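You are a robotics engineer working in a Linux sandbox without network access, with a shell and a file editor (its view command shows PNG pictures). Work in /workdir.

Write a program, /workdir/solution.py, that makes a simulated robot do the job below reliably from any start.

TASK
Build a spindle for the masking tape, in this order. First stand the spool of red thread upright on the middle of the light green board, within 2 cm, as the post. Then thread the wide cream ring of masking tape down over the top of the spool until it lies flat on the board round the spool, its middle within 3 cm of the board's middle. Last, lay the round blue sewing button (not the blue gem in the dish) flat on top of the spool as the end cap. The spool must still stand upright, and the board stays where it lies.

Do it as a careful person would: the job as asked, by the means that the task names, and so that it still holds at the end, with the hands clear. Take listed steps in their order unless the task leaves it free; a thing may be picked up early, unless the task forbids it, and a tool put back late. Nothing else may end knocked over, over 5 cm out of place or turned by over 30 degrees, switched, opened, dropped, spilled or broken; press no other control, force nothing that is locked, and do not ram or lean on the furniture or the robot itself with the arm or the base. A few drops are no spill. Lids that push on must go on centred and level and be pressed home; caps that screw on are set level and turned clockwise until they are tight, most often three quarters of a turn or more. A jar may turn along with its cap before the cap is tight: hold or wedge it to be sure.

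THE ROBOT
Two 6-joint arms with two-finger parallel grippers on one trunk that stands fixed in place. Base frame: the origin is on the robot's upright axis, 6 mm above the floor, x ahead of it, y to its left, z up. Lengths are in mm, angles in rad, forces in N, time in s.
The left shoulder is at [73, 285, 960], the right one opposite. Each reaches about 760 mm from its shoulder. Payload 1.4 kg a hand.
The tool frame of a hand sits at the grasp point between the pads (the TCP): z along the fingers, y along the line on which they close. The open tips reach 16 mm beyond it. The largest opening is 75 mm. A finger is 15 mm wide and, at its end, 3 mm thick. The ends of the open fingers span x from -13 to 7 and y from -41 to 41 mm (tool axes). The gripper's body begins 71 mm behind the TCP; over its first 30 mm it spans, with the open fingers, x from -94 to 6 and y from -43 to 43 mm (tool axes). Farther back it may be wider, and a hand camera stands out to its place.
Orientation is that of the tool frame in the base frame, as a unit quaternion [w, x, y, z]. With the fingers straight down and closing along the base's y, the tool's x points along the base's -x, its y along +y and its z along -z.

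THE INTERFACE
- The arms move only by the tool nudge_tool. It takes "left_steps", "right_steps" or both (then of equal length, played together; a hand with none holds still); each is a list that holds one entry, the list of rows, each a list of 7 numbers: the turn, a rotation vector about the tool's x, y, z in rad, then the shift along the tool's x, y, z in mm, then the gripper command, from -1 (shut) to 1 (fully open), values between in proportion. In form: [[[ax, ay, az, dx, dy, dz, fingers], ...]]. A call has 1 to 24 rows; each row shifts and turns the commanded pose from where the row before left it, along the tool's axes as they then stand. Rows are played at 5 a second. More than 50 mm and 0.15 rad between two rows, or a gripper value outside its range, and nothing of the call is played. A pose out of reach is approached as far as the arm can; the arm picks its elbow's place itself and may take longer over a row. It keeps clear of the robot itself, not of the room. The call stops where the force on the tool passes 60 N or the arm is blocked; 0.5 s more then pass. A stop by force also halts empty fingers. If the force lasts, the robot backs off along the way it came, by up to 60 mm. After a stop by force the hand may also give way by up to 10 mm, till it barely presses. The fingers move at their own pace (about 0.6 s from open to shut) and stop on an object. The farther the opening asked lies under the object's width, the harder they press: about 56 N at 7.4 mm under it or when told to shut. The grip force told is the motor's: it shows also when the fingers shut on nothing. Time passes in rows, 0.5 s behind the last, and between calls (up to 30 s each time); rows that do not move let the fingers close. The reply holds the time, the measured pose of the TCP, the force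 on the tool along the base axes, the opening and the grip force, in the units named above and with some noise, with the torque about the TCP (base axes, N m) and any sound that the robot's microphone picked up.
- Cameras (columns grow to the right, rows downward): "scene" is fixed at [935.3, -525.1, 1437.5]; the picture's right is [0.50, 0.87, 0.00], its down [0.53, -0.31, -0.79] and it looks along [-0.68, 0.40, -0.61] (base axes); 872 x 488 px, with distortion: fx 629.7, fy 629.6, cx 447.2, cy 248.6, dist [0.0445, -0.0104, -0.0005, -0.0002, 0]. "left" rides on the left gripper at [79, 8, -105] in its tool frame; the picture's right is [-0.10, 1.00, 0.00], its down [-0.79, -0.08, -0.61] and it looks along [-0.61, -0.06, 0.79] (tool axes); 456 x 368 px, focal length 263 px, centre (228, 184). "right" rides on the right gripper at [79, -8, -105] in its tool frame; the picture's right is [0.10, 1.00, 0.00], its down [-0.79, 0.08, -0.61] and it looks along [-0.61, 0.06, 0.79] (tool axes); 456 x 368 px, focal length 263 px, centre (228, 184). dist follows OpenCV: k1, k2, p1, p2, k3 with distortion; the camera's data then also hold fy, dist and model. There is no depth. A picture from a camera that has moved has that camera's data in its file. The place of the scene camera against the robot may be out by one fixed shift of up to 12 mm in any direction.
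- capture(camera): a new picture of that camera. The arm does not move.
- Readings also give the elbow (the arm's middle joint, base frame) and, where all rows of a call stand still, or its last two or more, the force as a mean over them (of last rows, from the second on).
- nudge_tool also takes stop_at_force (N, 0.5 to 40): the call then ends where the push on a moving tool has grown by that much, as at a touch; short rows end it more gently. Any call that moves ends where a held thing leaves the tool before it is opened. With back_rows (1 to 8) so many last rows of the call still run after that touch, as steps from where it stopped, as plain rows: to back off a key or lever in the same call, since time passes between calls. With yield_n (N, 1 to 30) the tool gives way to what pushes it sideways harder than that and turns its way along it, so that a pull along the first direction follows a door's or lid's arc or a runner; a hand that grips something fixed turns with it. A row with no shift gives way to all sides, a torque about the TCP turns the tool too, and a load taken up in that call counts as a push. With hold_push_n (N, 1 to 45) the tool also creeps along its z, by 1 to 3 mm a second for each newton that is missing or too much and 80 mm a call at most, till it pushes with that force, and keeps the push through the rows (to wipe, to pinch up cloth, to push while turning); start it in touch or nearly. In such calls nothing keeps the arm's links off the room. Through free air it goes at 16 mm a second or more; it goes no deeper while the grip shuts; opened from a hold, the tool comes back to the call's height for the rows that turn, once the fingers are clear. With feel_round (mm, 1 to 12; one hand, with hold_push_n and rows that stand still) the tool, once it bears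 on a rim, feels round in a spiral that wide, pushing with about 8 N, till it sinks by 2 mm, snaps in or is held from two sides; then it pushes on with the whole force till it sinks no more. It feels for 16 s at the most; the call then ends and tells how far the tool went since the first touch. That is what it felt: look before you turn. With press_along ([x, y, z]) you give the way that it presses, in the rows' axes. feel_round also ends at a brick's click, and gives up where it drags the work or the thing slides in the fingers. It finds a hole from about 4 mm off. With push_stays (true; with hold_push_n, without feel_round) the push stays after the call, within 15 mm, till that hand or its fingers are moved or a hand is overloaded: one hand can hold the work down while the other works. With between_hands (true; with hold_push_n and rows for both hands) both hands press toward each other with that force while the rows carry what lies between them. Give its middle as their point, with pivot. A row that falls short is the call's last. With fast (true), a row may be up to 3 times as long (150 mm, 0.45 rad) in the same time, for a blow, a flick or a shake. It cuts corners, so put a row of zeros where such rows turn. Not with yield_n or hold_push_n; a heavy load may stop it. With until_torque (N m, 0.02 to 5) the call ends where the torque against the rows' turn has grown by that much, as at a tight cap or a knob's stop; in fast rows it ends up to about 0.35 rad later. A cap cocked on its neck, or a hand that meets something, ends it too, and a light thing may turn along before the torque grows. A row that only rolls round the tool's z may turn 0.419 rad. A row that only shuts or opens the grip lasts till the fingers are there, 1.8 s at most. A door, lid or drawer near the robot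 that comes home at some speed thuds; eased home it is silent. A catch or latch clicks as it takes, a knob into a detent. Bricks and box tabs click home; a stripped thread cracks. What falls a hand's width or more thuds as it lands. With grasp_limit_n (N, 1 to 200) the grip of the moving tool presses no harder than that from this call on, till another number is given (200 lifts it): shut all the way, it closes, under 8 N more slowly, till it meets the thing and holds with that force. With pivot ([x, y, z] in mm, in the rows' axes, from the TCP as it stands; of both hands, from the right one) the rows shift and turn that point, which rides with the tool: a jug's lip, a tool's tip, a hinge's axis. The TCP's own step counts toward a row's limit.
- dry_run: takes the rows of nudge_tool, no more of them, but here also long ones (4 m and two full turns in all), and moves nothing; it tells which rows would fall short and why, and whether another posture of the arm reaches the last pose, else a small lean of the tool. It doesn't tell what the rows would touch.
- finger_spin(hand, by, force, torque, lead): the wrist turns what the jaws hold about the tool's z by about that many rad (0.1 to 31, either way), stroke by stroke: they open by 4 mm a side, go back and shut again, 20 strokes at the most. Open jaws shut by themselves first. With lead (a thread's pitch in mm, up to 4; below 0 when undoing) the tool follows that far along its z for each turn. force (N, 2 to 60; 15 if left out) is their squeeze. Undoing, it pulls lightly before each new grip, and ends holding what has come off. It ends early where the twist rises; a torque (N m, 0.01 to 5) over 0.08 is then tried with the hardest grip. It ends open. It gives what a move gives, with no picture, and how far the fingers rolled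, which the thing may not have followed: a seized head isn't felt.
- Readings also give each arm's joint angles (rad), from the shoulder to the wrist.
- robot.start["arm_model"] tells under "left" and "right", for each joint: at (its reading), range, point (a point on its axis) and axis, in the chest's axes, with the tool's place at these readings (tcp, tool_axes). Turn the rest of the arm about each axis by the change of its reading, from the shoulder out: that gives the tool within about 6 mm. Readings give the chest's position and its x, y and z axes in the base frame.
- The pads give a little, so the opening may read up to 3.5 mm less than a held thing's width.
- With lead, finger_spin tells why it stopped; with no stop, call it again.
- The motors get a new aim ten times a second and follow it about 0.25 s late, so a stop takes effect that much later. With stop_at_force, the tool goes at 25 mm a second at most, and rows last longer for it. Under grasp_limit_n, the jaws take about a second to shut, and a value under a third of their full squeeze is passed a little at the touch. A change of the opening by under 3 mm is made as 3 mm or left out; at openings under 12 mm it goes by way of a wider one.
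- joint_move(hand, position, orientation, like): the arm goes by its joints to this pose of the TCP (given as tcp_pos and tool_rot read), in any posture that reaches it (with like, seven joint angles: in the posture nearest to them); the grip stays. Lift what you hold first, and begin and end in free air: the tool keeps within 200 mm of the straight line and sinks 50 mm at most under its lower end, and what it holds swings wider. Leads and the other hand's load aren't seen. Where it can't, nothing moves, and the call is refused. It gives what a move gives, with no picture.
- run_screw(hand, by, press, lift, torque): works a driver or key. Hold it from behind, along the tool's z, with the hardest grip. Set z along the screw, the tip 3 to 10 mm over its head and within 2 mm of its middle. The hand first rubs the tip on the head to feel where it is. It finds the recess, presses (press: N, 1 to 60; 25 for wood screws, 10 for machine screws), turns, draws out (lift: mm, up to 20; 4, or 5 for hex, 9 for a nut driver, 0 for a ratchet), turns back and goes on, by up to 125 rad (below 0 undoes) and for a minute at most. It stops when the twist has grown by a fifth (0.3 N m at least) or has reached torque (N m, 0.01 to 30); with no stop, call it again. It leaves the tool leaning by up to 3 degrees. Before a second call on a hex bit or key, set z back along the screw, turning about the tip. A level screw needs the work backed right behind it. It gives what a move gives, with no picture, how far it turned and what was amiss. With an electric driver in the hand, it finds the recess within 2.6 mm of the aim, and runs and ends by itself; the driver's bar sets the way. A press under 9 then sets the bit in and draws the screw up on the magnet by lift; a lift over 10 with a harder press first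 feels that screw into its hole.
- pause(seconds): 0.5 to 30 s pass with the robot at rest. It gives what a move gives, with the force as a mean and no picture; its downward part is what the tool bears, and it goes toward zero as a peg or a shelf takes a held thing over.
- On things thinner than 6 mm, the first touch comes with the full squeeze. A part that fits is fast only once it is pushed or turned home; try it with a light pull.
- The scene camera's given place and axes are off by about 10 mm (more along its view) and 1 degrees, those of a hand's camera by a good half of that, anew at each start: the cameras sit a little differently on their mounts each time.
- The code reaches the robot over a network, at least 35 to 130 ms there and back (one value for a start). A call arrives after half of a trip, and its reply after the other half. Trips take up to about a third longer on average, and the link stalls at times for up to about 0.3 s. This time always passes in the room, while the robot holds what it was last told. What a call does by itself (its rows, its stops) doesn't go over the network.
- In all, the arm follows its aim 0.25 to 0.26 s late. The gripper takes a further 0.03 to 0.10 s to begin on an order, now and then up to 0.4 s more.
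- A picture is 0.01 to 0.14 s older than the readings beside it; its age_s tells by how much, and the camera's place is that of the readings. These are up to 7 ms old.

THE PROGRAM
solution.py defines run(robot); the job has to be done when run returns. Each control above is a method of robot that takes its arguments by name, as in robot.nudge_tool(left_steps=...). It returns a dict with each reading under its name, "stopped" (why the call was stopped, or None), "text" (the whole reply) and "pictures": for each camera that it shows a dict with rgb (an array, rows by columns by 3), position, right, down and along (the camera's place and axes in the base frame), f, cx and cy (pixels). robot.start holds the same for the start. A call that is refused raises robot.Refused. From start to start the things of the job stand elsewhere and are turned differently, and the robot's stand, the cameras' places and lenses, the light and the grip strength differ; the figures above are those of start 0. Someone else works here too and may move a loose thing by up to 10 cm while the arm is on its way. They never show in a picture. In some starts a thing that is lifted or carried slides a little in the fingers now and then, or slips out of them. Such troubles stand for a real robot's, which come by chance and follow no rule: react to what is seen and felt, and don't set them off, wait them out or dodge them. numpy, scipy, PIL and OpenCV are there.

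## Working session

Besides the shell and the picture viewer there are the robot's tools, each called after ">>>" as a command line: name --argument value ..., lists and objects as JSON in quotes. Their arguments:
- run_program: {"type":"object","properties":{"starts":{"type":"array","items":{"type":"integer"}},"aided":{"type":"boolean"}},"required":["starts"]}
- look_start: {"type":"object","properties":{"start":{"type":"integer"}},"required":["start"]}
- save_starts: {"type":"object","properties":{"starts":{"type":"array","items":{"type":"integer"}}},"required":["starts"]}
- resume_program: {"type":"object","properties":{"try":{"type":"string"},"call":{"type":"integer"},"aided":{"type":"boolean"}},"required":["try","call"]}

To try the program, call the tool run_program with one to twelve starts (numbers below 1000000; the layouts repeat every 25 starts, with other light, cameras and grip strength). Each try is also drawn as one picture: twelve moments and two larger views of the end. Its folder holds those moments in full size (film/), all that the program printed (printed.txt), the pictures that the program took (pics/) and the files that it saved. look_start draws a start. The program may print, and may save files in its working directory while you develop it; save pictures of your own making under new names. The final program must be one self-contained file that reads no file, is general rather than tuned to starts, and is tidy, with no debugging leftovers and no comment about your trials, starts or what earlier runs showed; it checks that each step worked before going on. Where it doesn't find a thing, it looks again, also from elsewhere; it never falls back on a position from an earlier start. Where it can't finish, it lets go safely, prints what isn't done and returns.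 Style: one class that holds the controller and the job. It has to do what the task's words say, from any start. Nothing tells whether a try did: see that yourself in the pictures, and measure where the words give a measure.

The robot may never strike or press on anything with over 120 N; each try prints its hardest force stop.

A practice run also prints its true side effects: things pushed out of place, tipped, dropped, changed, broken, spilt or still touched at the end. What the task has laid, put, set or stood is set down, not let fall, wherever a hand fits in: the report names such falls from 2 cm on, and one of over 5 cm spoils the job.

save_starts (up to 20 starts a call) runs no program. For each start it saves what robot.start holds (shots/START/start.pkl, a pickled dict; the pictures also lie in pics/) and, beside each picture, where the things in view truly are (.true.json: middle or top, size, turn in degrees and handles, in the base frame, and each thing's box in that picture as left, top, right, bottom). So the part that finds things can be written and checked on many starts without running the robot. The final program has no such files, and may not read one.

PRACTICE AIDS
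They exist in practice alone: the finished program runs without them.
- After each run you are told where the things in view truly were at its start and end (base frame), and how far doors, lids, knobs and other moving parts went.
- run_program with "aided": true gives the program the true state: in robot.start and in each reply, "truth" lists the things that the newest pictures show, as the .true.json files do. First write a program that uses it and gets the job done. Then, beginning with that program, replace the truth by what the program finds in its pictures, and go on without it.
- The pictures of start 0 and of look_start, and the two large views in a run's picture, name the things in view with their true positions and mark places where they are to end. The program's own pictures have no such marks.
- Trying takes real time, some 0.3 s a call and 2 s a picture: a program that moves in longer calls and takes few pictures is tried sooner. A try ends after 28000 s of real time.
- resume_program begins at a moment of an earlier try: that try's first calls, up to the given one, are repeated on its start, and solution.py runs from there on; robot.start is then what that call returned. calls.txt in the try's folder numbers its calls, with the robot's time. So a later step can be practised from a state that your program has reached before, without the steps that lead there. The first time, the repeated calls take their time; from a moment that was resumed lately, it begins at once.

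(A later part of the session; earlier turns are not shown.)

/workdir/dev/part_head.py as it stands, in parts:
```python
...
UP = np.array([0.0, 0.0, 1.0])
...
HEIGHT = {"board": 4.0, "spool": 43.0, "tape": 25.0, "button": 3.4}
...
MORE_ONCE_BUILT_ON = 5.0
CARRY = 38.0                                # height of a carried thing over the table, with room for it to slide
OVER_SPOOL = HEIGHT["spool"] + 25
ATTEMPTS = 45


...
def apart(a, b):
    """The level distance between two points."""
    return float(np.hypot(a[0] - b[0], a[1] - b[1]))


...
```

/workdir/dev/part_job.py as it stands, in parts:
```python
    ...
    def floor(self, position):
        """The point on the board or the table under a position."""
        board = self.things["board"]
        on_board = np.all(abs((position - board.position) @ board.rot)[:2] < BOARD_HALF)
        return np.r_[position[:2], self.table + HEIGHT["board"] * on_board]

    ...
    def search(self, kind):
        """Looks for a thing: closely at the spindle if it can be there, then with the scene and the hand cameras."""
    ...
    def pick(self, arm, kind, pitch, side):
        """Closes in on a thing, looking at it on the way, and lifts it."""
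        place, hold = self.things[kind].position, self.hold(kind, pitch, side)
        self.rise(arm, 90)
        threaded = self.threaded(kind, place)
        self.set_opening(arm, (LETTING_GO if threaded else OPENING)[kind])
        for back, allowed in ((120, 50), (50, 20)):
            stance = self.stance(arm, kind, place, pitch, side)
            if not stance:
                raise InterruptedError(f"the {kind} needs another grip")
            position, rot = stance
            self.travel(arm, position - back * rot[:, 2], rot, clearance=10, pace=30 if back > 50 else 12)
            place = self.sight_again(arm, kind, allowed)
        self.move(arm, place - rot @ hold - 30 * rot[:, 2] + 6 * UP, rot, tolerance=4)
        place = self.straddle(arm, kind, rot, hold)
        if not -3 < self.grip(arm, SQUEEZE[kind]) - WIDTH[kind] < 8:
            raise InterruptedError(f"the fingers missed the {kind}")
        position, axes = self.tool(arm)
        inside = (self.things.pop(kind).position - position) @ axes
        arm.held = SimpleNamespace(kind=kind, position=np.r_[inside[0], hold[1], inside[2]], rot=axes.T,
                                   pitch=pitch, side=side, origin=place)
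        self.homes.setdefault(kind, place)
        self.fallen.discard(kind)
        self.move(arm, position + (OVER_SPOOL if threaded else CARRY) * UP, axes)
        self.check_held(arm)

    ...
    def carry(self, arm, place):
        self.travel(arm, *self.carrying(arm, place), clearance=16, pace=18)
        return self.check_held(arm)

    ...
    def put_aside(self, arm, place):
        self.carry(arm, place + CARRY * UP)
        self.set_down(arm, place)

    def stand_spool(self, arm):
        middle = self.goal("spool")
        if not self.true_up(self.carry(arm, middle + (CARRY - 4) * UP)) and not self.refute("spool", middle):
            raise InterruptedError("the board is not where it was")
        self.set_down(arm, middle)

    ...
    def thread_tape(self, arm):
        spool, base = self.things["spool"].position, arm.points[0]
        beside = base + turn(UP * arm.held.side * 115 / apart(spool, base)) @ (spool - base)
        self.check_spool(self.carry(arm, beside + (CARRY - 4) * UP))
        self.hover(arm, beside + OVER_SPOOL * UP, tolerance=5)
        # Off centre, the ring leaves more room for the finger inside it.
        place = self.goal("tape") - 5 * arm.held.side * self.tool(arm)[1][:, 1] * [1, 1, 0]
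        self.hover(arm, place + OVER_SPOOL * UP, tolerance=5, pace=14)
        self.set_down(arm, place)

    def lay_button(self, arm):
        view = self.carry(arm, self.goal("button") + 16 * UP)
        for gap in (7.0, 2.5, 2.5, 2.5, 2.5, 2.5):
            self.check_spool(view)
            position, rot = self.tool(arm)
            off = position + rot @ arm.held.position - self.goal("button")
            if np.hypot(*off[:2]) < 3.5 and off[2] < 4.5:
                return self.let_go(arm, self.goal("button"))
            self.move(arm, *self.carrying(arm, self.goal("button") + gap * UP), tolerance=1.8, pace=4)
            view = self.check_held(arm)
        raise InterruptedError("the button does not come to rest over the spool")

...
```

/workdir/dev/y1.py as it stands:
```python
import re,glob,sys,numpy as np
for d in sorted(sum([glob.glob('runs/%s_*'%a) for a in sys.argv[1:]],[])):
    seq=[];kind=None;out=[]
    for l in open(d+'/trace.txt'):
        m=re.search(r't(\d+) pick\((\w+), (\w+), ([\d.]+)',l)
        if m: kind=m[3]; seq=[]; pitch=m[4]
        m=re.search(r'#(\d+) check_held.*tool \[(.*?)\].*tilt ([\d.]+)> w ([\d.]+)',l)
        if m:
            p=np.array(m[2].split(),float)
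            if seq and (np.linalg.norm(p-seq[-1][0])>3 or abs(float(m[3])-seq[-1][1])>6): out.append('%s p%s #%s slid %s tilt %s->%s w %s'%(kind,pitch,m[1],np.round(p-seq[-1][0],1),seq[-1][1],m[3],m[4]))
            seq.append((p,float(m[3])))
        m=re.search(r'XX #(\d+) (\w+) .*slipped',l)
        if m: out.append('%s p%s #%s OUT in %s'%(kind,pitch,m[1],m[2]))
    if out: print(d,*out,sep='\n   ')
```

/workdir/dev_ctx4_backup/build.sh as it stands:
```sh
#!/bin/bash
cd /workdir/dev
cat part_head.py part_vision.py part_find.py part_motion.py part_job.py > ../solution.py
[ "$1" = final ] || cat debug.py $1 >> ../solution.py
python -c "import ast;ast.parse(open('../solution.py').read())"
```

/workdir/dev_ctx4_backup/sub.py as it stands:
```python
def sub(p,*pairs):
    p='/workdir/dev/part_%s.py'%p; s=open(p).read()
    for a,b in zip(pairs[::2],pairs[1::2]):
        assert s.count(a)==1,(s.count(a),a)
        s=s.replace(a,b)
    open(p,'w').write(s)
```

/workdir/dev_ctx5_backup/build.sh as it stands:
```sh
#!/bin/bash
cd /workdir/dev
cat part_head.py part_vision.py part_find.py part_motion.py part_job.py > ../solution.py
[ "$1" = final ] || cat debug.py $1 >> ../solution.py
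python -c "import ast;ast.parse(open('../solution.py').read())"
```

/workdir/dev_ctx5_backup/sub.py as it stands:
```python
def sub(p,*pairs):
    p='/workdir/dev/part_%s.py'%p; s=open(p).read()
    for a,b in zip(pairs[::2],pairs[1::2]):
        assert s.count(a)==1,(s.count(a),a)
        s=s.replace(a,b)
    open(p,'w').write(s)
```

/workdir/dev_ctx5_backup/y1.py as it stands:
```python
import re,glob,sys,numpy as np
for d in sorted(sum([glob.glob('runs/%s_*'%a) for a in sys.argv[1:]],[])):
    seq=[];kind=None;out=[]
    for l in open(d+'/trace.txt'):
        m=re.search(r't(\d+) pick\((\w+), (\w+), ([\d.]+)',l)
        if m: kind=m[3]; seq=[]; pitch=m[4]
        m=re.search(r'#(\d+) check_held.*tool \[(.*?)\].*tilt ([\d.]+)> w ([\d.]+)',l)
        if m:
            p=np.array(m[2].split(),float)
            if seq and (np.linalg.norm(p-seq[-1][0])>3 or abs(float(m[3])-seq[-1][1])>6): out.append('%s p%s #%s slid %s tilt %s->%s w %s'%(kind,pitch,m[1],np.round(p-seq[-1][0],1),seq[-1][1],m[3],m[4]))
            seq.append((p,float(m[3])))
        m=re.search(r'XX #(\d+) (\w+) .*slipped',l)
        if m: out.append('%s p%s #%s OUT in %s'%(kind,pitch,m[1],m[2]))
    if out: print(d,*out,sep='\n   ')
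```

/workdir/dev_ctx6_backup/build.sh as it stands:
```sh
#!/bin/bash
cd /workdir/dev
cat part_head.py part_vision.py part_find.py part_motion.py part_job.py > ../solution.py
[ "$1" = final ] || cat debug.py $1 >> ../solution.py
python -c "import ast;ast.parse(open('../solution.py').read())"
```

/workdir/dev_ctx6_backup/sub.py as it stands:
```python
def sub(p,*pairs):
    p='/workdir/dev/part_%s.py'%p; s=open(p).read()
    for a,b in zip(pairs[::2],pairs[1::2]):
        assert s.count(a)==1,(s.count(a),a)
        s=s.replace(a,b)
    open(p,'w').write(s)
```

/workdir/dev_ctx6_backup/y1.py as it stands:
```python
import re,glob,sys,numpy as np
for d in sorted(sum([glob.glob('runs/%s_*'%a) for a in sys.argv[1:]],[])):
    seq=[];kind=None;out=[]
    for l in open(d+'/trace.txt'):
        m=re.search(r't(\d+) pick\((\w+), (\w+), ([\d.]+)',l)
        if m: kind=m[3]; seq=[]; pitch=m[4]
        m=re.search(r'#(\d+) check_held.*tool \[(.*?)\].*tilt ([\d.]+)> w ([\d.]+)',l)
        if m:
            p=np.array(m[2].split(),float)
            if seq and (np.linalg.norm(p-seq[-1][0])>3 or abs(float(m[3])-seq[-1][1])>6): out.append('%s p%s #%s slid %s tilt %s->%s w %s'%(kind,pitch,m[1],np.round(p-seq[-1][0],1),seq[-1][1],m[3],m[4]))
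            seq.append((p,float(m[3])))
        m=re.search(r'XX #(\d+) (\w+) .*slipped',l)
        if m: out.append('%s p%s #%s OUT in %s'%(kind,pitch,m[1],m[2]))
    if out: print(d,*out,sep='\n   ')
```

```bash
cd /workdir && cut -c1-200 runs/030_start4006/trace.txt | sed -n 36,110p; sed -n 10,26p runs/030_start4006/moves.txt
```

```text
  #14 t20 inspect(right, ())
#14 t20 work_on(spool)
  #14 plan(spool, [702.0 -218.1 762.6], [579.8 128.5 766.6]) -> (right, 0.91, -1.00) 
  #14 t20 pick(right, spool, 0.91, -1.00)
    #16 travel(right, [605.1 -196.4 867.2], R(p52.0), clearance=10, pace=30) -> None calls 1 err [-1.419 -0.133 -2.840]
    #17 look -> view17 spool[704.8 -217.5 762.1] t0 tape[583.8 -267.5 762.1] t0 button[600.8 366.5 762.9] t0
    #17 sight(view17, spool, [702.0 -218.1 762.6], 140, touched=False) -> <[701.5 -221.9 764.0] tilt 0.0 s0.93/0.93> 
    #18 travel(right, [658.5 -212.0 825.5], R(p52.0), clearance=10, pace=12) -> None calls 1 err [0.893 -1.489 -0.590]
    #19 look -> view19 spool[704.8 -217.5 762.1] t0 tape[583.8 -267.5 762.1] t0 button[600.8 366.5 762.9] t0
    #19 sight(view19, spool, [701.5 -221.9 764.0], 140, touched=False) -> <[701.7 -221.0 763.7] tilt 0.0 s0.93/0.93> 
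      #20 settle(right, [674.0 -214.6 818.8], R(p52.0), 4) -> None calls 0 err [1.126 -0.492 0.075]
    #20 move(right, [674.0 -214.6 818.8], R(p52.0), tolerance=4) -> None calls 1 err [1.126 -0.492 0.075]
      #21 settle(right, [697.1 -219.9 794.4], R(p52.0), 2.00) -> None calls 0 err [0.496 -1.448 1.206]
    #21 move(right, [697.1 -219.9 794.4], R(p52.0), tolerance=2.00) -> None calls 1 err [0.496 -1.448 1.206]
    #22 look -> view22 spool[704.8 -217.5 762.1] t0 tape[583.8 -267.5 762.1] t0 button[600.8 366.5 762.9] t0
    #22 sight(view22, spool, [701.7 -221.0 763.7], 140, touched=False) -> <[705.6 -221.1 762.2] tilt 0.0 s0.88/0.85> 
    #23 grip(right, 22.00) -> 26.90 
    #24 move(right, [696.8 -221.0 832.2], R(p51.9)) -> None calls 1 err [-0.864 -0.139 -1.559]
      #25 look -> view25 spool[702.8 -219.5 796.1] t1 tape[583.8 -267.5 762.1] t0 button[600.8 366.5 762.9] t0
      #25 fit spool -> <[702.9 -222.8 798.2] tilt 3.1 s0.96/0.68> 
    #25 check_held(right) -> view25 tool [20.9 -0.0 25.8] world <[702.9 -222.8 798.2] tilt 3.1> w 26.9
  #25 t38 stand_spool(right)
      !! 26 stopped in row 12 (right hand): the held thing left the tool; the commanded pose is now the measured one ["right joints allow a turn about the tool's z of: [1.92, -2.094]", 'stopped in row
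      XX #26 travel InterruptedError('the spool slipped out of the fingers')
#26 t42 take_stock()
  #26 t42 free_hands()
    #28 move(right, [653.1 -64.0 872.6], R(p52.0), pace=15) -> None calls 1 err [1.568 0.844 2.246]
  #28 t44 survey()
    #29 look -> view29 spool[781.8 -67.5 755.1] t90 tape[583.8 -267.5 762.1] t0 button[600.8 366.5 762.9] t0
    #29 fit board -> <[580.0 128.3 762.2] tilt 1.0 s1.00/1.00> 
#29 t44 search(spool)
  #29 t44 inspect(right, (spool))
    #30 travel(right, [514.7 85.8 861.2], R(p41.7), pace=40) -> None calls 1 err [0.988 0.996 1.446]
    #31 look -> view31 spool[781.8 -67.5 755.1] t90 tape[583.8 -267.5 762.1] t0 button[600.8 366.5 762.9] t0
      #31 fit board -> <[579.8 130.7 763.4] tilt 0.0 s1.00/0.53> 
    #31 true_up(view31) -> True 
    #31 sight(view31, spool, [579.8 128.5 766.6]) -> None 
    #31 sight(view31, spool, [579.8 128.5 766.6], within=130) -> None 
    #32 travel(right, [547.5 47.2 852.6], R(p49.7), pace=40) -> None calls 1 err [1.632 -0.526 -2.083]
    #33 look -> view33 spool[781.8 -67.5 755.1] t90 tape[583.8 -267.5 762.1] t0 button[600.8 366.5 762.9] t0
      #33 fit board -> <[579.9 128.1 761.1] tilt 0.1 s1.00/0.50> 
    #33 true_up(view33) -> True 
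    #33 sight(view33, spool, [579.8 128.5 766.6]) -> None 
    #33 sight(view33, spool, [579.8 128.5 766.6], within=130) -> None 
    #34 travel(right, [490.2 129.0 852.6], R(p51.7), pace=40) -> None calls 1 err [1.358 0.501 -0.372]
    #35 look -> view35 spool[781.8 -67.5 755.1] t90 tape[583.8 -267.5 762.1] t0 button[600.8 366.5 762.9] t0
      #35 fit board -> <[578.4 127.5 763.8] tilt 0.1 s0.99/0.73> 
    #35 true_up(view35) -> True 
    #35 sight(view35, spool, [579.8 128.5 766.6]) -> None 
    #35 sight(view35, spool, [579.8 128.5 766.6], within=130) -> None 
  #36 look -> view36 spool[781.8 -67.5 755.1] t90 tape[583.8 -267.5 762.1] t0 button[600.8 366.5 762.9] t0
  #36 sight(view36, spool) -> <[782.4 -70.3 762.7] tilt 0.0 s0.74/0.74> 
#36 t52 work_on(spool)
  #36 plan(spool, [782.4 -70.3 762.7], [579.8 128.5 766.6]) -> None 
  #36 plan(spool, [782.4 -70.3 762.7], [705.6 -221.1 762.2]) -> None 
  #36 plan(spool, [782.4 -70.3 762.7], [506.3 29.3 766.6]) -> None 
  #36 plan(spool, [782.4 -70.3 762.7], [593.1 5.7 766.6]) -> None 
  #36 plan(spool, [782.4 -70.3 762.7], [566.6 251.3 766.6]) -> None 
  #36 plan(spool, [782.4 -70.3 762.7], [653.4 227.7 766.6]) -> None 
  #36 t52 calibrate(right)
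  #36 t52 calibrate(left)
    #36 t52 survey()
      #37 look -> view37 spool[781.8 -67.5 755.1] t90 tape[583.8 -267.5 762.1] t0 button[600.8 366.5 762.9] t0
      #37 fit board -> <[580.1 128.7 763.0] tilt 0.7 s0.99/0.81> 
    #39 move(right, [484.6 129.7 872.6], R(p51.9), pace=15) -> None calls 1 err [0.731 -0.288 -0.737]
    #41 travel(right, [280.3 -288.5 956.0], R(p2.9), pace=40) -> None calls 2 err [-3.5 2.4 1.9]
    #42 travel(left, [441.0 165.9 971.0], R(p19.7), pace=40) -> None calls 1 err [0.2 0.7 -4.4]
    #43 look -> view43 spool[781.8 -67.5 755.1] t90 tape[583.8 -267.5 762.1] t0 button[600.8 366.5 762.9] t0
    #43 fit board -> <[570.0 118.2 754.5] tilt 2.3 s1.00/1.00> 
    #43 solve_errors -> [0.1, -0.1, -0.0, -1.6, 0.9, -1.9, -0.0, -0.0, -0.0, -24.9, 11.1, -17.4, 1.6, 9.3, -1.5] misfit 6.5 n 1 tips 1 
    #44 travel(left, [490.8 104.0 922.2], R(p18.0), pace=40) -> None calls 1 err [-0.237 2.721 -2.711]
    #45 look -> view45 spool[781.8 -67.5 755.1] t90 tape[583.8 -267.5 762.1] t0 button[600.8 366.5 762.9] t0
    #45 fit board -> <[580.2 129.3 763.9] tilt 0.2 s1.00/0.85> 
    #45 solve_errors -> [0.1, -0.0, -0.0, -1.8, 0.9, -1.9, -0.0, -0.0, 0.0, -26.1, 11.6, -17.8, 1.4, 9.3, -1.5] misfit 3.4 n 2 tips 2 
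    #46 travel(left, [462.4 231.0 923.0], R(p30.3), pace=40) -> None calls 1 err [1.5 2.5 -3.4]
18 t28.6 right 9 g0.65 [679.0, -225.9, 843.9] w 62.1 ff 0.1 F [-6.6, -0.7, 0.8]
20 t30.1 right 4 g0.65 [694.8, -227.2, 837.8] w 62.1 ff 0.0 F [-7.5, -1.2, 0.9]
21 t32.1 right 7 g0.65 [717.2, -234.0, 814.7] w 62.1 ff 0.2 F [-7.3, -1.2, 1.0]
23 t36.0 right 7 g-1.00 [716.8, -234.2, 814.4] w 26.9 ff 19.6 F [-4.2, 0.5, 1.7]
24 t37.8 right 6 g-1.00 [715.6, -233.7, 849.7] w 26.9 ff 19.4 F [-0.2, 0.0, -1.9]
26 t41.9 right 24 g-1.00 [687.6, -73.9, 855.5] w 0.0 ff 4.2 F [-0.5, -0.5, 0.1]
27 t43.1 right 2 g-0.20 [687.6, -73.9, 855.5] w 30.1 ff 0.1 F [-1.0, -1.0, 0.9]
28 t44.5 right 4 g-0.20 [675.0, -76.3, 895.0] w 30.1 ff 0.1 F [6.6, 1.9, -0.4]
30 t47.2 right 9 g-0.20 [536.3, 73.9, 882.4] w 30.1 ff 0.0 F [4.7, 3.8, -1.3]
32 t49.3 right 6 g-0.20 [571.3, 37.1, 871.9] w 30.1 ff 0.1 F [-7.8, -2.9, -0.6]
34 t52.4 right 11 g-0.20 [511.4, 117.7, 871.2] w 30.1 ff 0.0 F [-4.6, -5.6, -0.5]
38 t56.8 left 2 g1.00 [299.6, 301.7, 974.3] w 74.9 ff 0.1 F [0.6, 0.1, 0.8]
39 t57.9 right 3 g-0.20 [503.5, 116.5, 891.6] w 30.1 ff 0.1 F [3.4, 2.3, -0.7]
40 t63.3 right 24 g-0.20 [338.2, -276.1, 968.0] w 30.1 ff 0.1 F [5.1, 1.1, 1.1]
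41 t64.7 right 4 g-0.20 [295.2, -299.0, 977.5] w 30.1 ff 0.1 F [0.1, 1.4, -0.1]
42 t67.3 left 10 g1.00 [460.5, 155.0, 984.4] w 74.9 ff 0.1 F [-7.0, 2.8, -2.5]
44 t69.9 left 8 g1.00 [508.6, 95.2, 934.9] w 74.9 ff 0.2 F [-12.2, 5.7, -3.9]
```

View /workdir/runs/030_start4006/film.png

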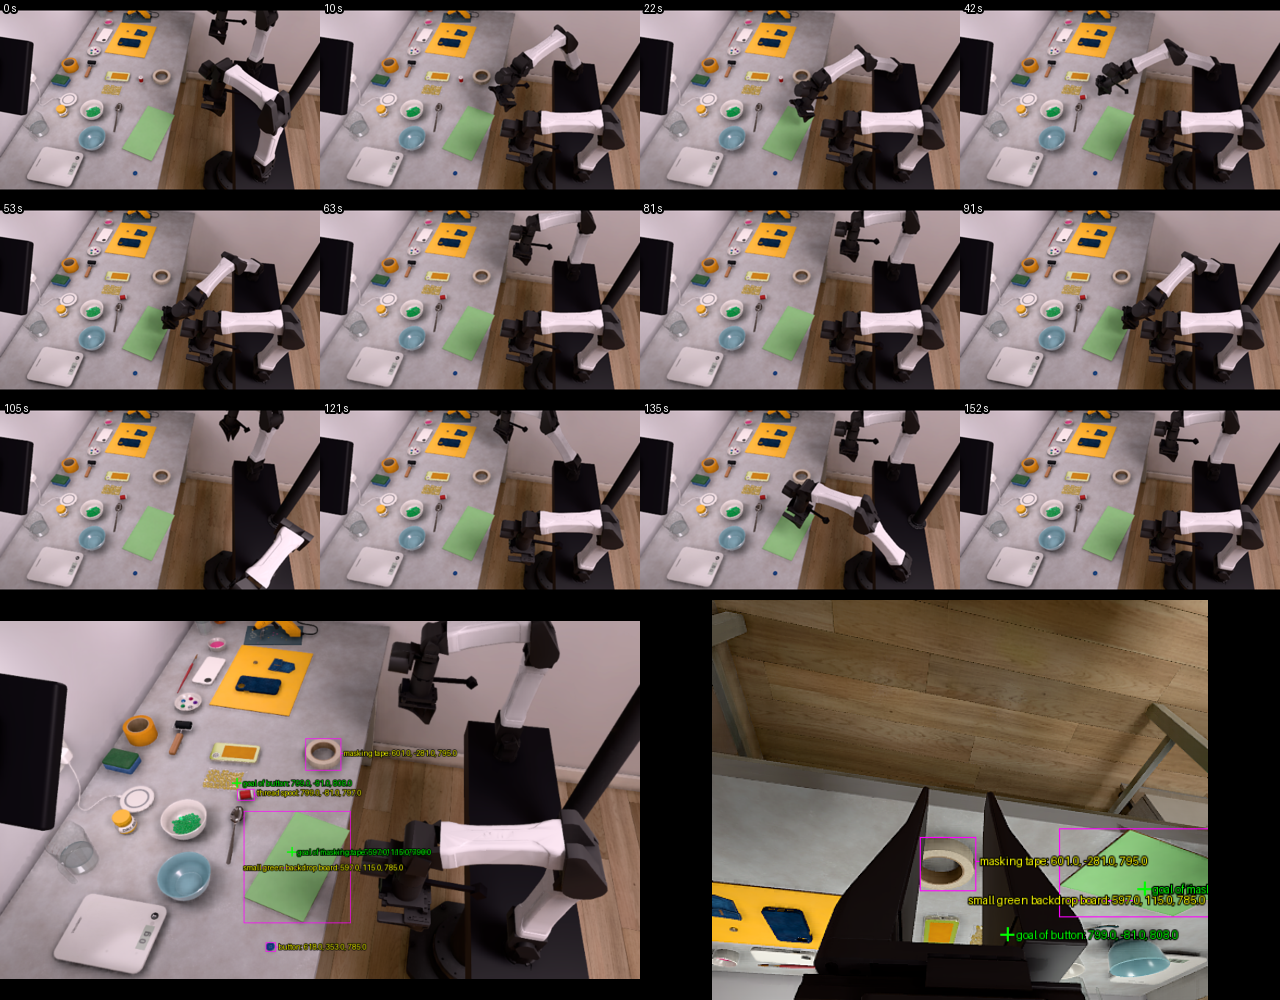

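```bash
cd /workdir && cut -c1-190 runs/030_start4008/trace.txt | grep -a -A200 'work_on(button)' | grep -a -v 'settle\|travel\|move(' | head -90; python3 dev/y1.py '0[123]*' | tail -60
```

```text
#71 t98 work_on(button)
  #71 plan(button, [397.8 119.7 778.5], [507.9 -7.0 825.4]) -> (right, 0.35, 1.00) 
  #71 t98 pick(right, button, 0.35, 1.00)
    #74 look -> view74 spool[507.8 -8.1 782.0] t0 tape[508.8 -1.1 782.0] t0 button[395.8 115.9 778.8] t0
    #74 sight(view74, button, [397.8 119.7 778.5], 140, touched=False) -> <[394.8 119.7 778.2] tilt 0.0 s1.00/1.00> 
    #76 look -> view76 spool[507.8 -8.1 782.0] t0 tape[508.8 -1.1 782.0] t0 button[395.8 115.9 778.8] t0
    #76 sight(view76, button, [394.8 119.7 778.2], 140, touched=False) -> <[395.8 118.3 778.0] tilt 0.0 s0.88/0.83> 
    #84 lower(right, 795.12, patience=5) -> None calls 6 at [396.3 122.1 798.4] F [4.5, 6.5, -0.1] lag [-0.002 -0.005 0.010 -0.007 -0.001 0.001]
    #85 look -> view85 spool[507.8 -8.1 782.0] t0 tape[508.8 -1.1 782.0] t0 button[395.8 115.9 778.8] t0
    #85 sight(view85, button, [395.8 118.3 781.3], 140, touched=True) -> <[391.7 119.1 781.3] tilt 0.0 s1.00/0.84> 
    #93 lower(right, 798.32, patience=5) -> None calls 6 at [392.1 118.9 799.0] F [1.9, 2.1, 0.5] lag [-0.000 -0.002 0.003 -0.005 0.001 0.001]
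    #94 look -> view94 spool[507.8 -8.1 782.0] t0 tape[508.8 -1.1 782.0] t0 button[395.8 115.9 778.8] t0
    #94 sight(view94, button, [391.7 119.1 781.9], 140, touched=True) -> <[391.4 119.8 781.9] tilt 0.0 s1.00/0.85> 
    #95 grip(right, 18.00) -> 0.00 
    XX #95 pick InterruptedError('the fingers missed the button')
#95 t129 take_stock()
  #95 t129 free_hands()
  #97 t132 survey()
    #98 look -> view98 spool[507.8 -8.1 782.0] t0 tape[508.8 -1.1 782.0] t0 button[395.8 124.9 778.8] t0
    #98 fit board -> <[509.4 -8.1 782.8] tilt 1.5 s1.00/0.88> 
#98 t132 work_on(button)
  #98 plan(button, [391.4 119.8 781.9], [507.9 -7.0 825.4]) -> (right, 0.35, 1.00) 
  #98 t132 pick(right, button, 0.35, 1.00)
    #101 look -> view101 spool[507.8 -8.1 782.0] t0 tape[508.8 -1.1 782.0] t0 button[395.8 124.9 778.8] t0
    #101 sight(view101, button, [391.4 119.8 781.9], 140, touched=False) -> <[392.2 129.1 781.0] tilt 0.0 s1.00/1.00> 
    #103 look -> view103 spool[507.8 -8.1 782.0] t0 tape[508.8 -1.1 782.0] t0 button[395.8 124.9 778.8] t0
    #103 sight(view103, button, [392.2 129.1 781.0], 140, touched=False) -> <[393.2 127.7 780.1] tilt 0.0 s1.00/0.96> 
    #110 lower(right, 797.22, patience=5) -> None calls 5 at [392.7 130.8 797.7] F [0.6, -1.7, 0.6] lag [-0.002 -0.004 0.001 -0.002 -0.000 0.001]
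    #111 look -> view111 spool[507.8 -8.1 782.0] t0 tape[508.8 -1.1 782.0] t0 button[395.8 124.9 778.8] t0
    #111 sight(view111, button, [393.2 127.7 780.6], 140, touched=True) -> <[392.9 128.2 780.6] tilt 0.0 s1.00/0.94> 
    #112 grip(right, 18.00) -> 20.70 
      #114 look -> view114 spool[507.8 -8.1 782.0] t0 tape[508.8 -1.1 782.0] t0 button[395.8 128.9 815.8] t0
      #114 fit button -> <[393.9 132.2 818.4] tilt 1.3 s1.00/0.94> 
    #114 check_held(right) -> view114 tool [7.7 -0.1 17.1] world <[393.9 132.2 818.4] tilt 1.3> w 20.7
  #114 t153 lay_button(right)
      !! 115 stopped in row 12 (right hand): the held thing left the tool; the commanded pose is now the measured one ["right joints allow a turn about the tool's z of: [1.92, -2.269]", 'sto
#115 t157 take_stock()
  #115 t157 free_hands()
  #117 t160 inspect(right, (spool, tape, button))
    #119 look -> view119 spool[507.8 -8.1 782.0] t0 tape[508.8 -1.1 782.0] t0 button[448.8 72.9 782.8] t180
      #119 fit board -> <[508.0 -9.2 778.6] tilt 0.1 s0.93/0.60> 
    #119 true_up(view119) -> True 
    #119 sight(view119, spool, [506.8 -9.1 782.5]) -> <[507.9 -7.0 782.4] tilt 0.0 s0.75/0.75> 
    #119 sight(view119, tape, [507.9 -7.0 782.4]) -> <[507.5 -1.2 783.6] tilt 0.0 s0.97/0.96> 
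    #119 sight(view119, button, [507.9 -7.0 825.4]) -> None 
    #119 sight(view119, button, [506.8 -9.1 782.5], within=130) -> <[450.2 75.1 782.4] tilt 0.0 s1.00/1.00> 
  #119 t162 survey()
    #120 look -> view120 spool[507.8 -8.1 782.0] t0 tape[508.8 -1.1 782.0] t0 button[448.8 72.9 782.8] t180
    #120 fit board -> <[511.1 -6.8 788.0] tilt 1.6 s0.97/0.72> 
    #120 fit board -> <[-319.1 -834.4 -2065.2] tilt 2.2 s0.25/0.24> 
    #122 look -> view122 spool[507.8 -8.1 782.0] t0 tape[508.8 -1.1 782.0] t0 button[448.8 72.9 782.8] t180
    #122 fit board -> <[507.4 -8.3 781.4] tilt 0.5 s0.98/0.87> 
#122 t166 work_on(button)
  #122 plan(button, [450.2 75.1 782.4], [507.9 -7.0 825.4]) -> (right, 0.35, 1.00) 
  #122 t166 pick(right, button, 0.35, 1.00)
    #125 look -> view125 spool[507.8 -8.1 782.0] t0 tape[508.8 -1.1 782.0] t0 button[448.8 72.9 782.8] t180
    #125 sight(view125, button, [450.2 75.1 782.4], 140, touched=False) -> <[446.8 76.3 782.2] tilt 0.0 s1.00/1.00> 
    #127 look -> view127 spool[507.8 -8.1 782.0] t0 tape[508.8 -1.1 782.0] t0 button[448.8 72.9 782.8] t180
    #127 sight(view127, button, [446.8 76.3 782.2], 140, touched=False) -> <[445.9 78.3 781.9] tilt 0.0 s1.00/1.00> 
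    #134 lower(right, 799.02, patience=5) -> None calls 5 at [449.4 79.2 802.3] F [6.1, 6.1, -0.8] lag [0.002 0.001 0.007 -0.004 0.001 0.002]
    #135 look -> view135 spool[507.8 -8.1 782.0] t0 tape[508.8 -1.1 782.0] t0 button[448.8 72.9 782.8] t180
    #135 sight(view135, button, [445.9 78.3 785.2], 140, touched=True) -> <[444.3 74.7 784.9] tilt 0.0 s1.00/1.00> 
    #144 lower(right, 802.00, patience=5) -> None calls 6 at [444.5 74.3 802.0] F [1.8, 1.4, 0.4] lag [0.002 0.001 0.005 -0.003 0.001 0.000]
    #145 look -> view145 spool[507.8 -8.1 782.0] t0 tape[508.8 -1.1 782.0] t0 button[448.8 72.9 782.8] t180
    #145 sight(view145, button, [444.3 74.7 784.9], 140, touched=True) -> <[444.4 74.8 784.7] tilt 0.0 s0.98/0.97> 
    #146 grip(right, 18.00) -> 20.70 
      #148 look -> view148 spool[507.8 -8.1 782.0] t0 tape[508.8 -1.1 782.0] t0 button[448.8 72.9 815.8] t179
      #148 fit button -> <[444.1 75.2 818.7] tilt 1.2 s0.97/0.94> 
    #148 check_held(right) -> view148 tool [4.8 -0.0 16.8] world <[444.1 75.2 818.7] tilt 1.2> w 20.7
  #148 t198 lay_button(right)
      #150 look -> view150 spool[507.8 -8.1 782.0] t0 tape[508.8 -1.1 782.0] t0 button[513.8 -6.1 849.8] t180
      #150 fit button -> <[510.2 -5.5 851.0] tilt 0.8 s1.00/0.94> 
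    #150 check_held(right) -> view150 tool [4.4 -0.1 17.4] world <[510.2 -5.5 851.0] tilt 0.8> w 20.7
      #150 fit board -> <[505.8 -7.5 777.3] tilt 0.1 s0.87/0.26> 
    #150 true_up(view150) -> True 
    #150 sight(view150, spool, [507.9 -7.0 782.5], within=20) -> <[507.6 -7.4 782.7] tilt 0.0 s0.77/0.77> 
      #155 look -> view155 spool[507.8 -8.1 782.0] t0 tape[508.8 -1.1 782.0] t0 button[509.8 -7.1 829.8] t179
      #155 fit button -> <[507.8 -7.2 830.8] tilt 2.4 s0.86/0.75> 
    #155 check_held(right) -> view155 tool [4.1 -0.0 18.2] world <[507.8 -7.2 830.8] tilt 2.4> w 20.7
      #155 fit board -> <[505.9 -7.9 777.8] tilt 0.0 s0.87/0.25> 
    #155 true_up(view155) -> True 
    #155 sight(view155, spool, [507.6 -7.4 782.5], within=20) -> <[508.0 -7.8 782.7] tilt 0.0 s0.83/0.83> 
      #158 look -> view158 spool[507.8 -8.1 782.0] t0 tape[508.8 -1.1 782.0] t0 button[510.8 -7.1 825.8] t179
      #158 fit button -> <[508.4 -7.1 827.7] tilt 2.2 s0.98/0.81> 
    #158 check_held(right) -> view158 tool [3.9 0.1 18.0] world <[508.4 -7.1 827.7] tilt 2.2> w 20.7
      #158 fit board -> <[506.5 -8.5 779.0] tilt 0.1 s0.91/0.34> 
    #158 true_up(view158) -> True 
    #158 sight(view158, spool, [508.0 -7.8 782.5], within=20) -> <[507.9 -7.4 782.6] tilt 0.0 s0.86/0.85> 
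  #160 t213 inspect(right, (spool, tape, button))
    #162 look -> view162 spool[507.8 -8.1 782.0] t0 tape[508.8 -1.1 782.0] t0 button[509.8 -7.1 825.8] t180
runs/010_start11
   tape p0.35 #48 OUT in move
   tape p0.35 #61 OUT in move
   tape p0.35 #76 OUT in travel
runs/010_start5
   button p0.24 #126 slid [-3.2  0.4 -0.4] tilt 0.5->1.5 w 20.5
runs/010_start6
   spool p0.91 #27 slid [-4.3  0.3  5.6] tilt 3.8->10.5 w 26.6Traceback (most recent call last):
  File "/workdir/dev/y1.py", line 4, in <module>
    for l in open(d+'/trace.txt'):
             ~~~~^^^^^^^^^^^^^^^^
FileNotFoundError: [Errno 2] No such file or directory: 'runs/011_start3/trace.txt'
```

```bash
cd /workdir && (python3 dev/y1.py '01[2-8]'; python3 dev/y1.py '02[6-9]'; python3 dev/y1.py '030') 2>&1 | awk '/^runs/{r=$1;next}{print r,$0}' | cut -c6-120; cat dev/x6.py; python3 dev/x6.py 030_start4008:103:button 030_start4008:127:button 030_start4008:111:button 030_start4008:145:button
```

```text
eback (most recent call last):
le "/workdir/dev/y1.py", line 4, in <module>
for l in open(d+'/trace.txt'):
         ~~~~^^^^^^^^^^^^^^^^
NotFoundError: [Errno 2] No such file or directory: 'runs/012_start3/trace.txt'
026_start1007    tape p0.52 #57 OUT in travel
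026_start1033    button p0.38 #96 OUT in move
026_start1033    button p0.38 #164 OUT in travel
026_start1081    spool p0.91 #44 slid [-0.5  0.4  2.8] tilt 3.6->10.3 w 26.0
026_start1081    spool p0.91 #47 slid [-2.7  0.   2.7] tilt 10.3->14.6 w 26.0
026_start1087    spool p0.49 #38 slid [-2.1  0.1  1. ] tilt 0.5->7.5 w 26.2
026_start1087    tape p0.21 #71 OUT in move
026_start500089    spool p0.84 #31 slid [-3.5  0.2  4.1] tilt 4.7->11.1 w 26.6
027_start2004    spool p0.84 #33 slid [-3.8  0.   4.2] tilt 5.3->11.8 w 26.6
027_start2006    spool p0.91 #31 slid [-4.2  0.3  5.3] tilt 3.6->11.5 w 26.3
027_start2008    tape p0.38 #51 OUT in travel
027_start2008    tape p0.38 #71 slid [ 2.5 -0.3  7. ] tilt 1.4->1.0 w 15.6
027_start2014    spool p0.80 #29 slid [-3.1  0.2  3.6] tilt 3.6->10.9 w 26.4
027_start2031    spool p0.91 #31 slid [-3.9 -0.3  6.5] tilt 4.1->5.8 w 26.2
027_start2039    spool p0.84 #28 slid [-3.8  0.   3.5] tilt 4.1->12.2 w 26.3
028_start2004    spool p0.84 #32 slid [-3.9  0.1  4.7] tilt 6.7->11.4 w 26.2
028_start2010    button p0.10 #99 OUT in travel
028_start2010    button p0.10 #202 OUT in move
028_start2012    spool p0.52 #32 slid [-2.9  0.   2.6] tilt 1.0->6.6 w 26.4
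028_start2029    spool p0.84 #32 slid [-4.   0.3  5.1] tilt 4.4->9.6 w 26.6
028_start2056    spool p0.91 #30 slid [-2.5  0.1  3.2] tilt 7.1->11.8 w 26.7
029_start3000    spool p0.07 #29 slid [-1.3  0.1  2.9] tilt 3.2->2.7 w 25.4
029_start3001    spool p0.31 #28 slid [0.8 0.4 2.9] tilt 1.0->0.3 w 26.1
029_start3001    tape p0.24 #52 OUT in travel
029_start3002    button p0.28 #119 OUT in travel
029_start3003    spool p0.66 #35 slid [-3.4  0.1  3.7] tilt 1.7->5.8 w 26.9
029_start3003    spool p0.66 #63 slid [-1.9 -0.1  2.4] tilt 0.7->3.0 w 26.2
029_start3003    spool p0.66 #88 slid [-3.1  0.1  3.4] tilt 0.6->6.6 w 26.9
029_start3003    spool p0.66 #90 slid [ 2.5 -0.1 -2.7] tilt 6.6->1.2 w 26.9
029_start3003    spool p0.66 #115 slid [-2.9  0.   3.1] tilt 0.8->6.3 w 26.9
029_start3003    spool p0.66 #117 slid [ 2.2 -0.1 -2.2] tilt 6.3->1.2 w 26.6
029_start3003    spool p0.66 #146 slid [-3.3  0.1  3.3] tilt 0.5->6.6 w 26.9
029_start3003    spool p0.66 #148 slid [ 2.7 -0.1 -2.7] tilt 6.6->1.1 w 26.9
029_start3003    spool p0.66 #207 slid [-2.6  0.   3. ] tilt 1.6->5.8 w 26.6
029_start3003    spool p0.66 #211 slid [ 3.1 -0.1 -3.1] tilt 7.9->1.4 w 26.6
029_start3003    spool p0.66 #265 slid [-2.3  0.1  2.6] tilt 1.0->4.3 w 26.9
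029_start3003    spool p0.66 #267 slid [ 2.  -0.1 -2.5] tilt 4.3->1.3 w 26.9
029_start3003    spool p0.66 #269 slid [-3.2  0.1  3.6] tilt 1.3->6.5 w 26.9
029_start3003    spool p0.66 #301 slid [-3.5  0.1  3.7] tilt 2.1->6.3 w 26.9
029_start3003    spool p0.66 #337 slid [-2.3  0.   2.3] tilt 1.3->4.9 w 26.9
029_start3003    spool p0.66 #339 slid [ 2.2 -0.  -2.4] tilt 4.9->2.0 w 26.9
029_start3003    spool p0.66 #341 slid [-2.8  0.1  3.1] tilt 2.0->6.7 w 26.9
029_start3003    spool p0.66 #406 slid [ 2.7 -0.2 -3.1] tilt 6.9->2.1 w 26.6
029_start3003    spool p0.66 #435 slid [-2.9  0.1  2.9] tilt 0.6->6.6 w 26.9
029_start3003    spool p0.66 #437 slid [ 2.5 -0.1 -2.5] tilt 6.6->0.8 w 26.9
029_start3003    spool p0.66 #465 slid [-3.4  0.   3.3] tilt 0.3->7.2 w 26.2
029_start3003    spool p0.66 #469 slid [ 3.2 -0.1 -3.1] tilt 8.0->1.1 w 26.2
029_start3003    spool p0.66 #499 slid [-2.3  0.   2.8] tilt 2.5->1.9 w 26.2
029_start3003    spool p0.66 #505 slid [-2.2  0.2  2.7] tilt 1.2->2.7 w 26.2
029_start3003    spool p0.66 #537 slid [ 3.1 -0.1 -3.1] tilt 7.4->1.2 w 26.9
029_start3003    spool p0.66 #564 slid [-2.6  0.1  2.7] tilt 0.8->4.8 w 26.9
029_start3003    spool p0.66 #566 slid [ 2.3 -0.1 -2.7] tilt 4.8->0.6 w 26.9
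029_start3003    spool p0.66 #591 slid [-3.3  0.   3.1] tilt 1.3->7.1 w 26.6
029_start3003    spool p0.66 #740 slid [-3.3  0.   3. ] tilt 1.5->6.9 w 26.9
029_start3003    spool p0.66 #744 slid [ 3.2 -0.1 -3.3] tilt 7.0->1.2 w 26.9
029_start3003    spool p0.66 #768 slid [-2.9  0.2  3.1] tilt 1.1->6.6 w 27.3
029_start3003    spool p0.66 #770 slid [ 2.5 -0.1 -2.5] tilt 6.6->0.5 w 27.3
029_start3003    spool p0.66 #797 slid [-3.   0.1  3.5] tilt 1.6->5.9 w 26.9
029_start3003    spool p0.66 #799 slid [ 2.4 -0.1 -2.7] tilt 5.9->1.8 w 26.9
029_start3004    spool p0.84 #32 slid [-3.5  0.2  4.7] tilt 4.7->9.3 w 26.7
029_start3006    spool p0.91 #36 slid [-4.2  0.1  6.9] tilt 5.1->8.0 w 26.3
029_start3008    tape p0.38 #56 slid [0.4 0.1 5.1] tilt 1.0->2.1 w 15.6
029_start3009    tape p0.63 #63 OUT in move
029_start3014    spool p0.87 #43 slid [-3.2  0.3  4.1] tilt 4.2->10.3 w 26.3
030_start3010    button p0.10 #107 slid [-0.7  0.5  0.2] tilt 7.0->0.6 w 20.5
030_start4006    spool p0.91 #26 OUT in travel
030_start4008    button p0.35 #115 OUT in travel
030_start4009    spool p0.56 #28 slid [-2.5  0.2  2.2] tilt 0.9->6.4 w 26.6
__n=__name__; __name__="x"; exec(open("/workdir/dev/v2.py").read()); __name__=__n
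tiles=[]
for a in sys.argv[1:]:
    d,n,k=a.split(':'); n=int(n); v,view=load('runs/'+d,n); t=truths('runs/'+d)[n][k][0]
    fs=[f for kk,f in v.get('fits',[]) if kk==k]; print(a,[f and (f.position,round(f.score,2)) for f in fs])
    f=max([f for f in fs if f],key=lambda f:f.share,default=SimpleNamespace(position=t,rot=LEVEL))
    c=S.project(view,f.position+UP*HEIGHT[k]/2); r=40 if k=='button' else 80; sc=400//(2*r); c=np.clip(c.astype(int),r,np.array(view.rgb.shape[1::-1])-r)
    im=cv2.resize(view.rgb.clip(0,255).astype(np.uint8),None,fx=sc,fy=sc,interpolation=cv2.INTER_CUBIC); draw(S,view,k,f,im,sc,(255,255,0))
    lk=cv2.resize((np.dstack([view.like['robot'],view.like[k]*0,view.like[k]])*255).astype(np.uint8),None,fx=sc,fy=sc,interpolation=cv2.INTER_NEAREST)
    h=r*3//5 if k=='button' else r
    tiles.append(np.vstack([x[(c[1]-h)*sc:(c[1]+h)*sc,(c[0]-r)*sc:(c[0]+r)*sc] for x in (im,lk)]))
while len(tiles)%4: tiles.append(tiles[0]*0)
Image.fromarray(np.vstack([np.hstack(tiles[i:i+4]) for i in range(0,len(tiles),4)])).save('/tmp/m.png')
030_start4008:103:button [(array([393.18, 127.65, 780.61]), np.float64(1.0)), (array([393.18, 127.65, 780.13]), np.float64(1.0))]
030_start4008:127:button [(array([445.9 ,  78.28, 785.21]), np.float64(1.0)), (array([445.9 ,  78.28, 781.93]), np.float64(1.0))]
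030_start4008:111:button [(array([392.88, 128.23, 780.6 ]), np.float64(1.0)), (array([392.87, 128.23, 780.6 ]), np.float64(1.0))]
030_start4008:145:button [(array([444.36,  74.78, 784.72]), np.float64(0.98)), (array([444.36,  74.78, 784.72]), np.float64(0.98))]
```

View /tmp/m.png

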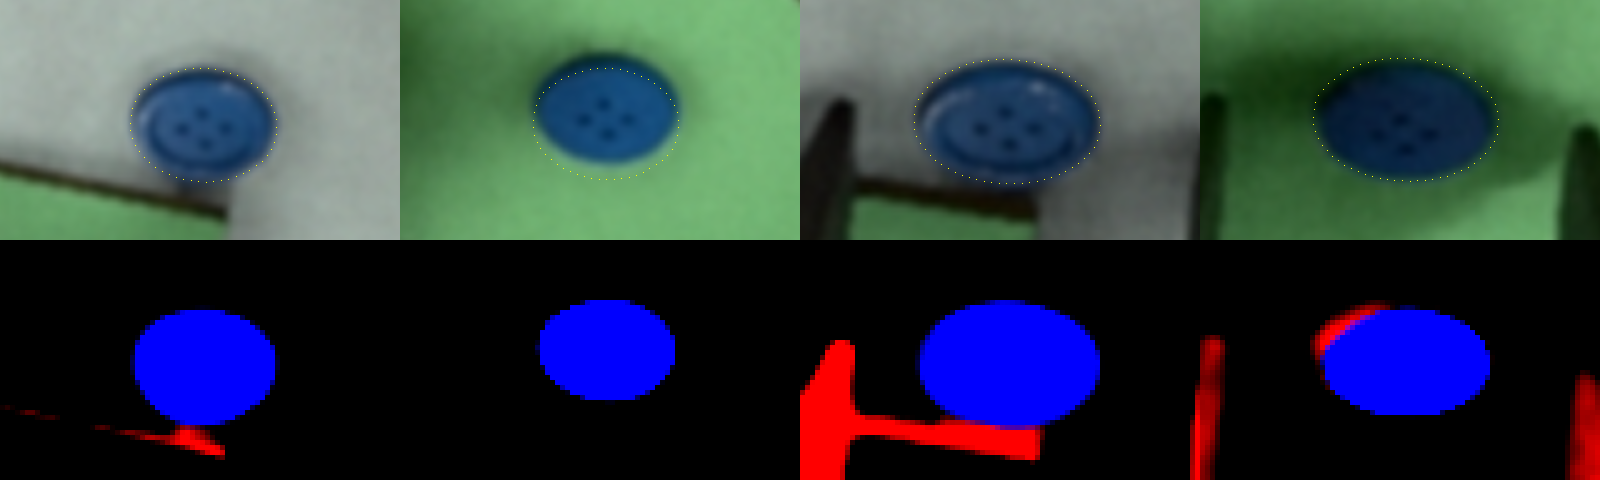

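```bash
cd /workdir && cat > dev/w5.py <<'EOF'
import glob,re,sys,os
for d in sorted(glob.glob('runs/'+sys.argv[1]+'_start*')):
    if not os.path.exists(d+'/trace.txt') or '/019' in d: continue
    L=open(d+'/trace.txt',errors='ignore').read().split('\n')
    for i,l in enumerate(L):
        m=re.search(r"XX #(\d+) (\w+) .*the (\w+) slipped",l)
        if not m: continue
        k=m[3]
        def tr(rng):
            for j in rng:
                x=re.search(r'look -> .*?'+k+r'(\[[^\]]*\] t\d+)',L[j])
                if x: return x[1]
        stage=[re.search(r'(pick|stand_spool|thread_tape|lay_button|put_aside)\(',x) for x in L[:i]]; stage=[s[1] for s in stage if s][-1:]
        print(d[5:],k,'#'+m[1],stage,m[2],tr(range(i,0,-1)),'->',tr(range(i,len(L))))
EOF
python3 dev/w5.py '0[123]?'
```

```text
010_start11 tape #48 ['pick'] move [528.9 -319.4 798.6] t0 -> [525.9 -320.4 798.6] t0
010_start11 tape #61 ['pick'] move [525.9 -320.4 798.6] t0 -> [517.9 -318.4 798.6] t0
010_start11 tape #76 ['thread_tape'] travel [514.9 -317.4 824.6] t1 -> [523.9 -272.4 798.6] t0
013_start12 button #175 ['pick'] move [512.6 258.4 812.8] t0 -> [494.6 256.4 812.8] t0
013_start27 button #99 ['pick'] move [422.1 252.1 784.7] t0 -> [421.1 253.1 784.7] t0
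015_start1 button #375 ['pick'] move [555.9 287.0 783.8] t0 -> [567.9 287.0 783.8] t0
015_start1 button #483 ['pick'] move [562.9 287.0 783.8] t0 -> [559.9 286.0 783.8] t0
015_start12 button #150 ['pick'] move [532.6 253.4 812.8] t0 -> [541.6 252.4 812.8] t0
015_start12 button #292 ['pick'] move [528.6 252.4 812.8] t0 -> [533.6 252.4 812.8] t0
015_start26 button #157 ['pick'] move [529.5 249.3 780.2] t0 -> [550.5 245.3 780.2] t0
015_start3 button #130 ['pick'] move [532.2 291.8 803.6] t0 -> [541.2 289.8 803.6] t0
015_start34 button #158 ['pick'] move [721.4 228.1 771.3] t0 -> [745.4 223.1 771.3] t0
016_start33 tape #47 ['pick'] move [540.9 -400.5 780.7] t0 -> [541.9 -399.5 780.7] t0
016_start56 tape #52 ['pick'] move [625.4 -326.2 816.1] t0 -> [620.4 -325.2 816.1] t0
016_start61 tape #299 ['thread_tape'] travel [616.0 -356.6 803.6] t1 -> [605.0 -295.6 782.6] t0
018_start75 tape #50 ['thread_tape'] travel [401.5 -383.4 792.4] t0 -> [429.5 -331.4 757.4] t0
026_start1007 tape #57 ['thread_tape'] travel [473.1 -253.8 829.5] t2 -> [534.1 -192.8 801.5] t3
026_start1033 button #96 ['pick'] move [408.6 104.8 779.3] t0 -> [406.6 102.8 779.3] t0
026_start1033 button #164 ['lay_button'] travel [406.6 106.8 813.3] t0 -> [432.6 88.8 783.3] t0
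026_start1087 tape #71 ['pick'] move [512.8 -408.9 800.3] t0 -> [497.8 -405.9 800.3] t0
027_start2008 tape #51 ['thread_tape'] travel [538.7 -402.3 793.2] t2 -> [551.7 -369.3 765.2] t0
028_start2010 button #99 ['lay_button'] travel [443.5 253.6 821.6] t0 -> [443.5 134.6 789.6] t180
028_start2010 button #202 ['pick'] move [443.5 252.6 785.6] t180 -> [442.5 252.6 785.6] t180
029_start3001 tape #52 ['thread_tape'] travel [440.3 -276.2 821.8] t0 -> [495.3 -224.2 789.8] t2
029_start3002 button #119 ['lay_button'] travel [432.2 251.3 824.5] t0 -> [454.2 178.3 785.5] t0
029_start3009 tape #63 ['pick'] move [485.1 -305.3 783.2] t0 -> [484.1 -306.3 783.2] t0
030_start4006 spool #26 ['stand_spool'] travel [702.8 -219.5 796.1] t1 -> [781.8 -67.5 755.1] t90
030_start4008 button #115 ['lay_button'] travel [395.8 128.9 815.8] t0 -> [448.8 72.9 782.8] t180
```

```bash
cd /workdir && python3 - <<'EOF'
exec(open('dev/sub.py').read())
sub('head','CARRY = 38.0                                # height of a carried thing over the table, with room for it to slide',
 'CARRY = {"spool": 32.0, "tape": 36.0, "button": 12.0}       # things are carried low, so that a fall does little harm')
sub('job','(OVER_SPOOL if threaded else CARRY)','(OVER_SPOOL if threaded else CARRY[kind])',
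'self.carry(arm, place + CARRY * UP)','self.carry(arm, place + CARRY[arm.held.kind] * UP)',
'middle + (CARRY - 4) * UP','middle + CARRY["spool"] * UP',
'beside + (CARRY - 4) * UP','beside + CARRY["tape"] * UP',
'''    def lay_button(self, arm):
''','''    def lay_button(self, arm):
        spool, origin = self.things["spool"].position, arm.held.origin
        if apart(origin, spool) > BESIDE:
            beside = self.floor(spool + (origin - spool) * BESIDE / apart(origin, spool))
            self.carry(arm, beside + CARRY["button"] * UP)
''','arm.held.side * 115 /','arm.held.side * BESIDE /')
sub('head','OVER_SPOOL = HEIGHT["spool"] + 25\n','OVER_SPOOL = HEIGHT["spool"] + 25\nBESIDE = 115.0                              # how far from the spool a carried thing is raised\n')
EOF
dev/build.sh
```

```text
(no output)
```

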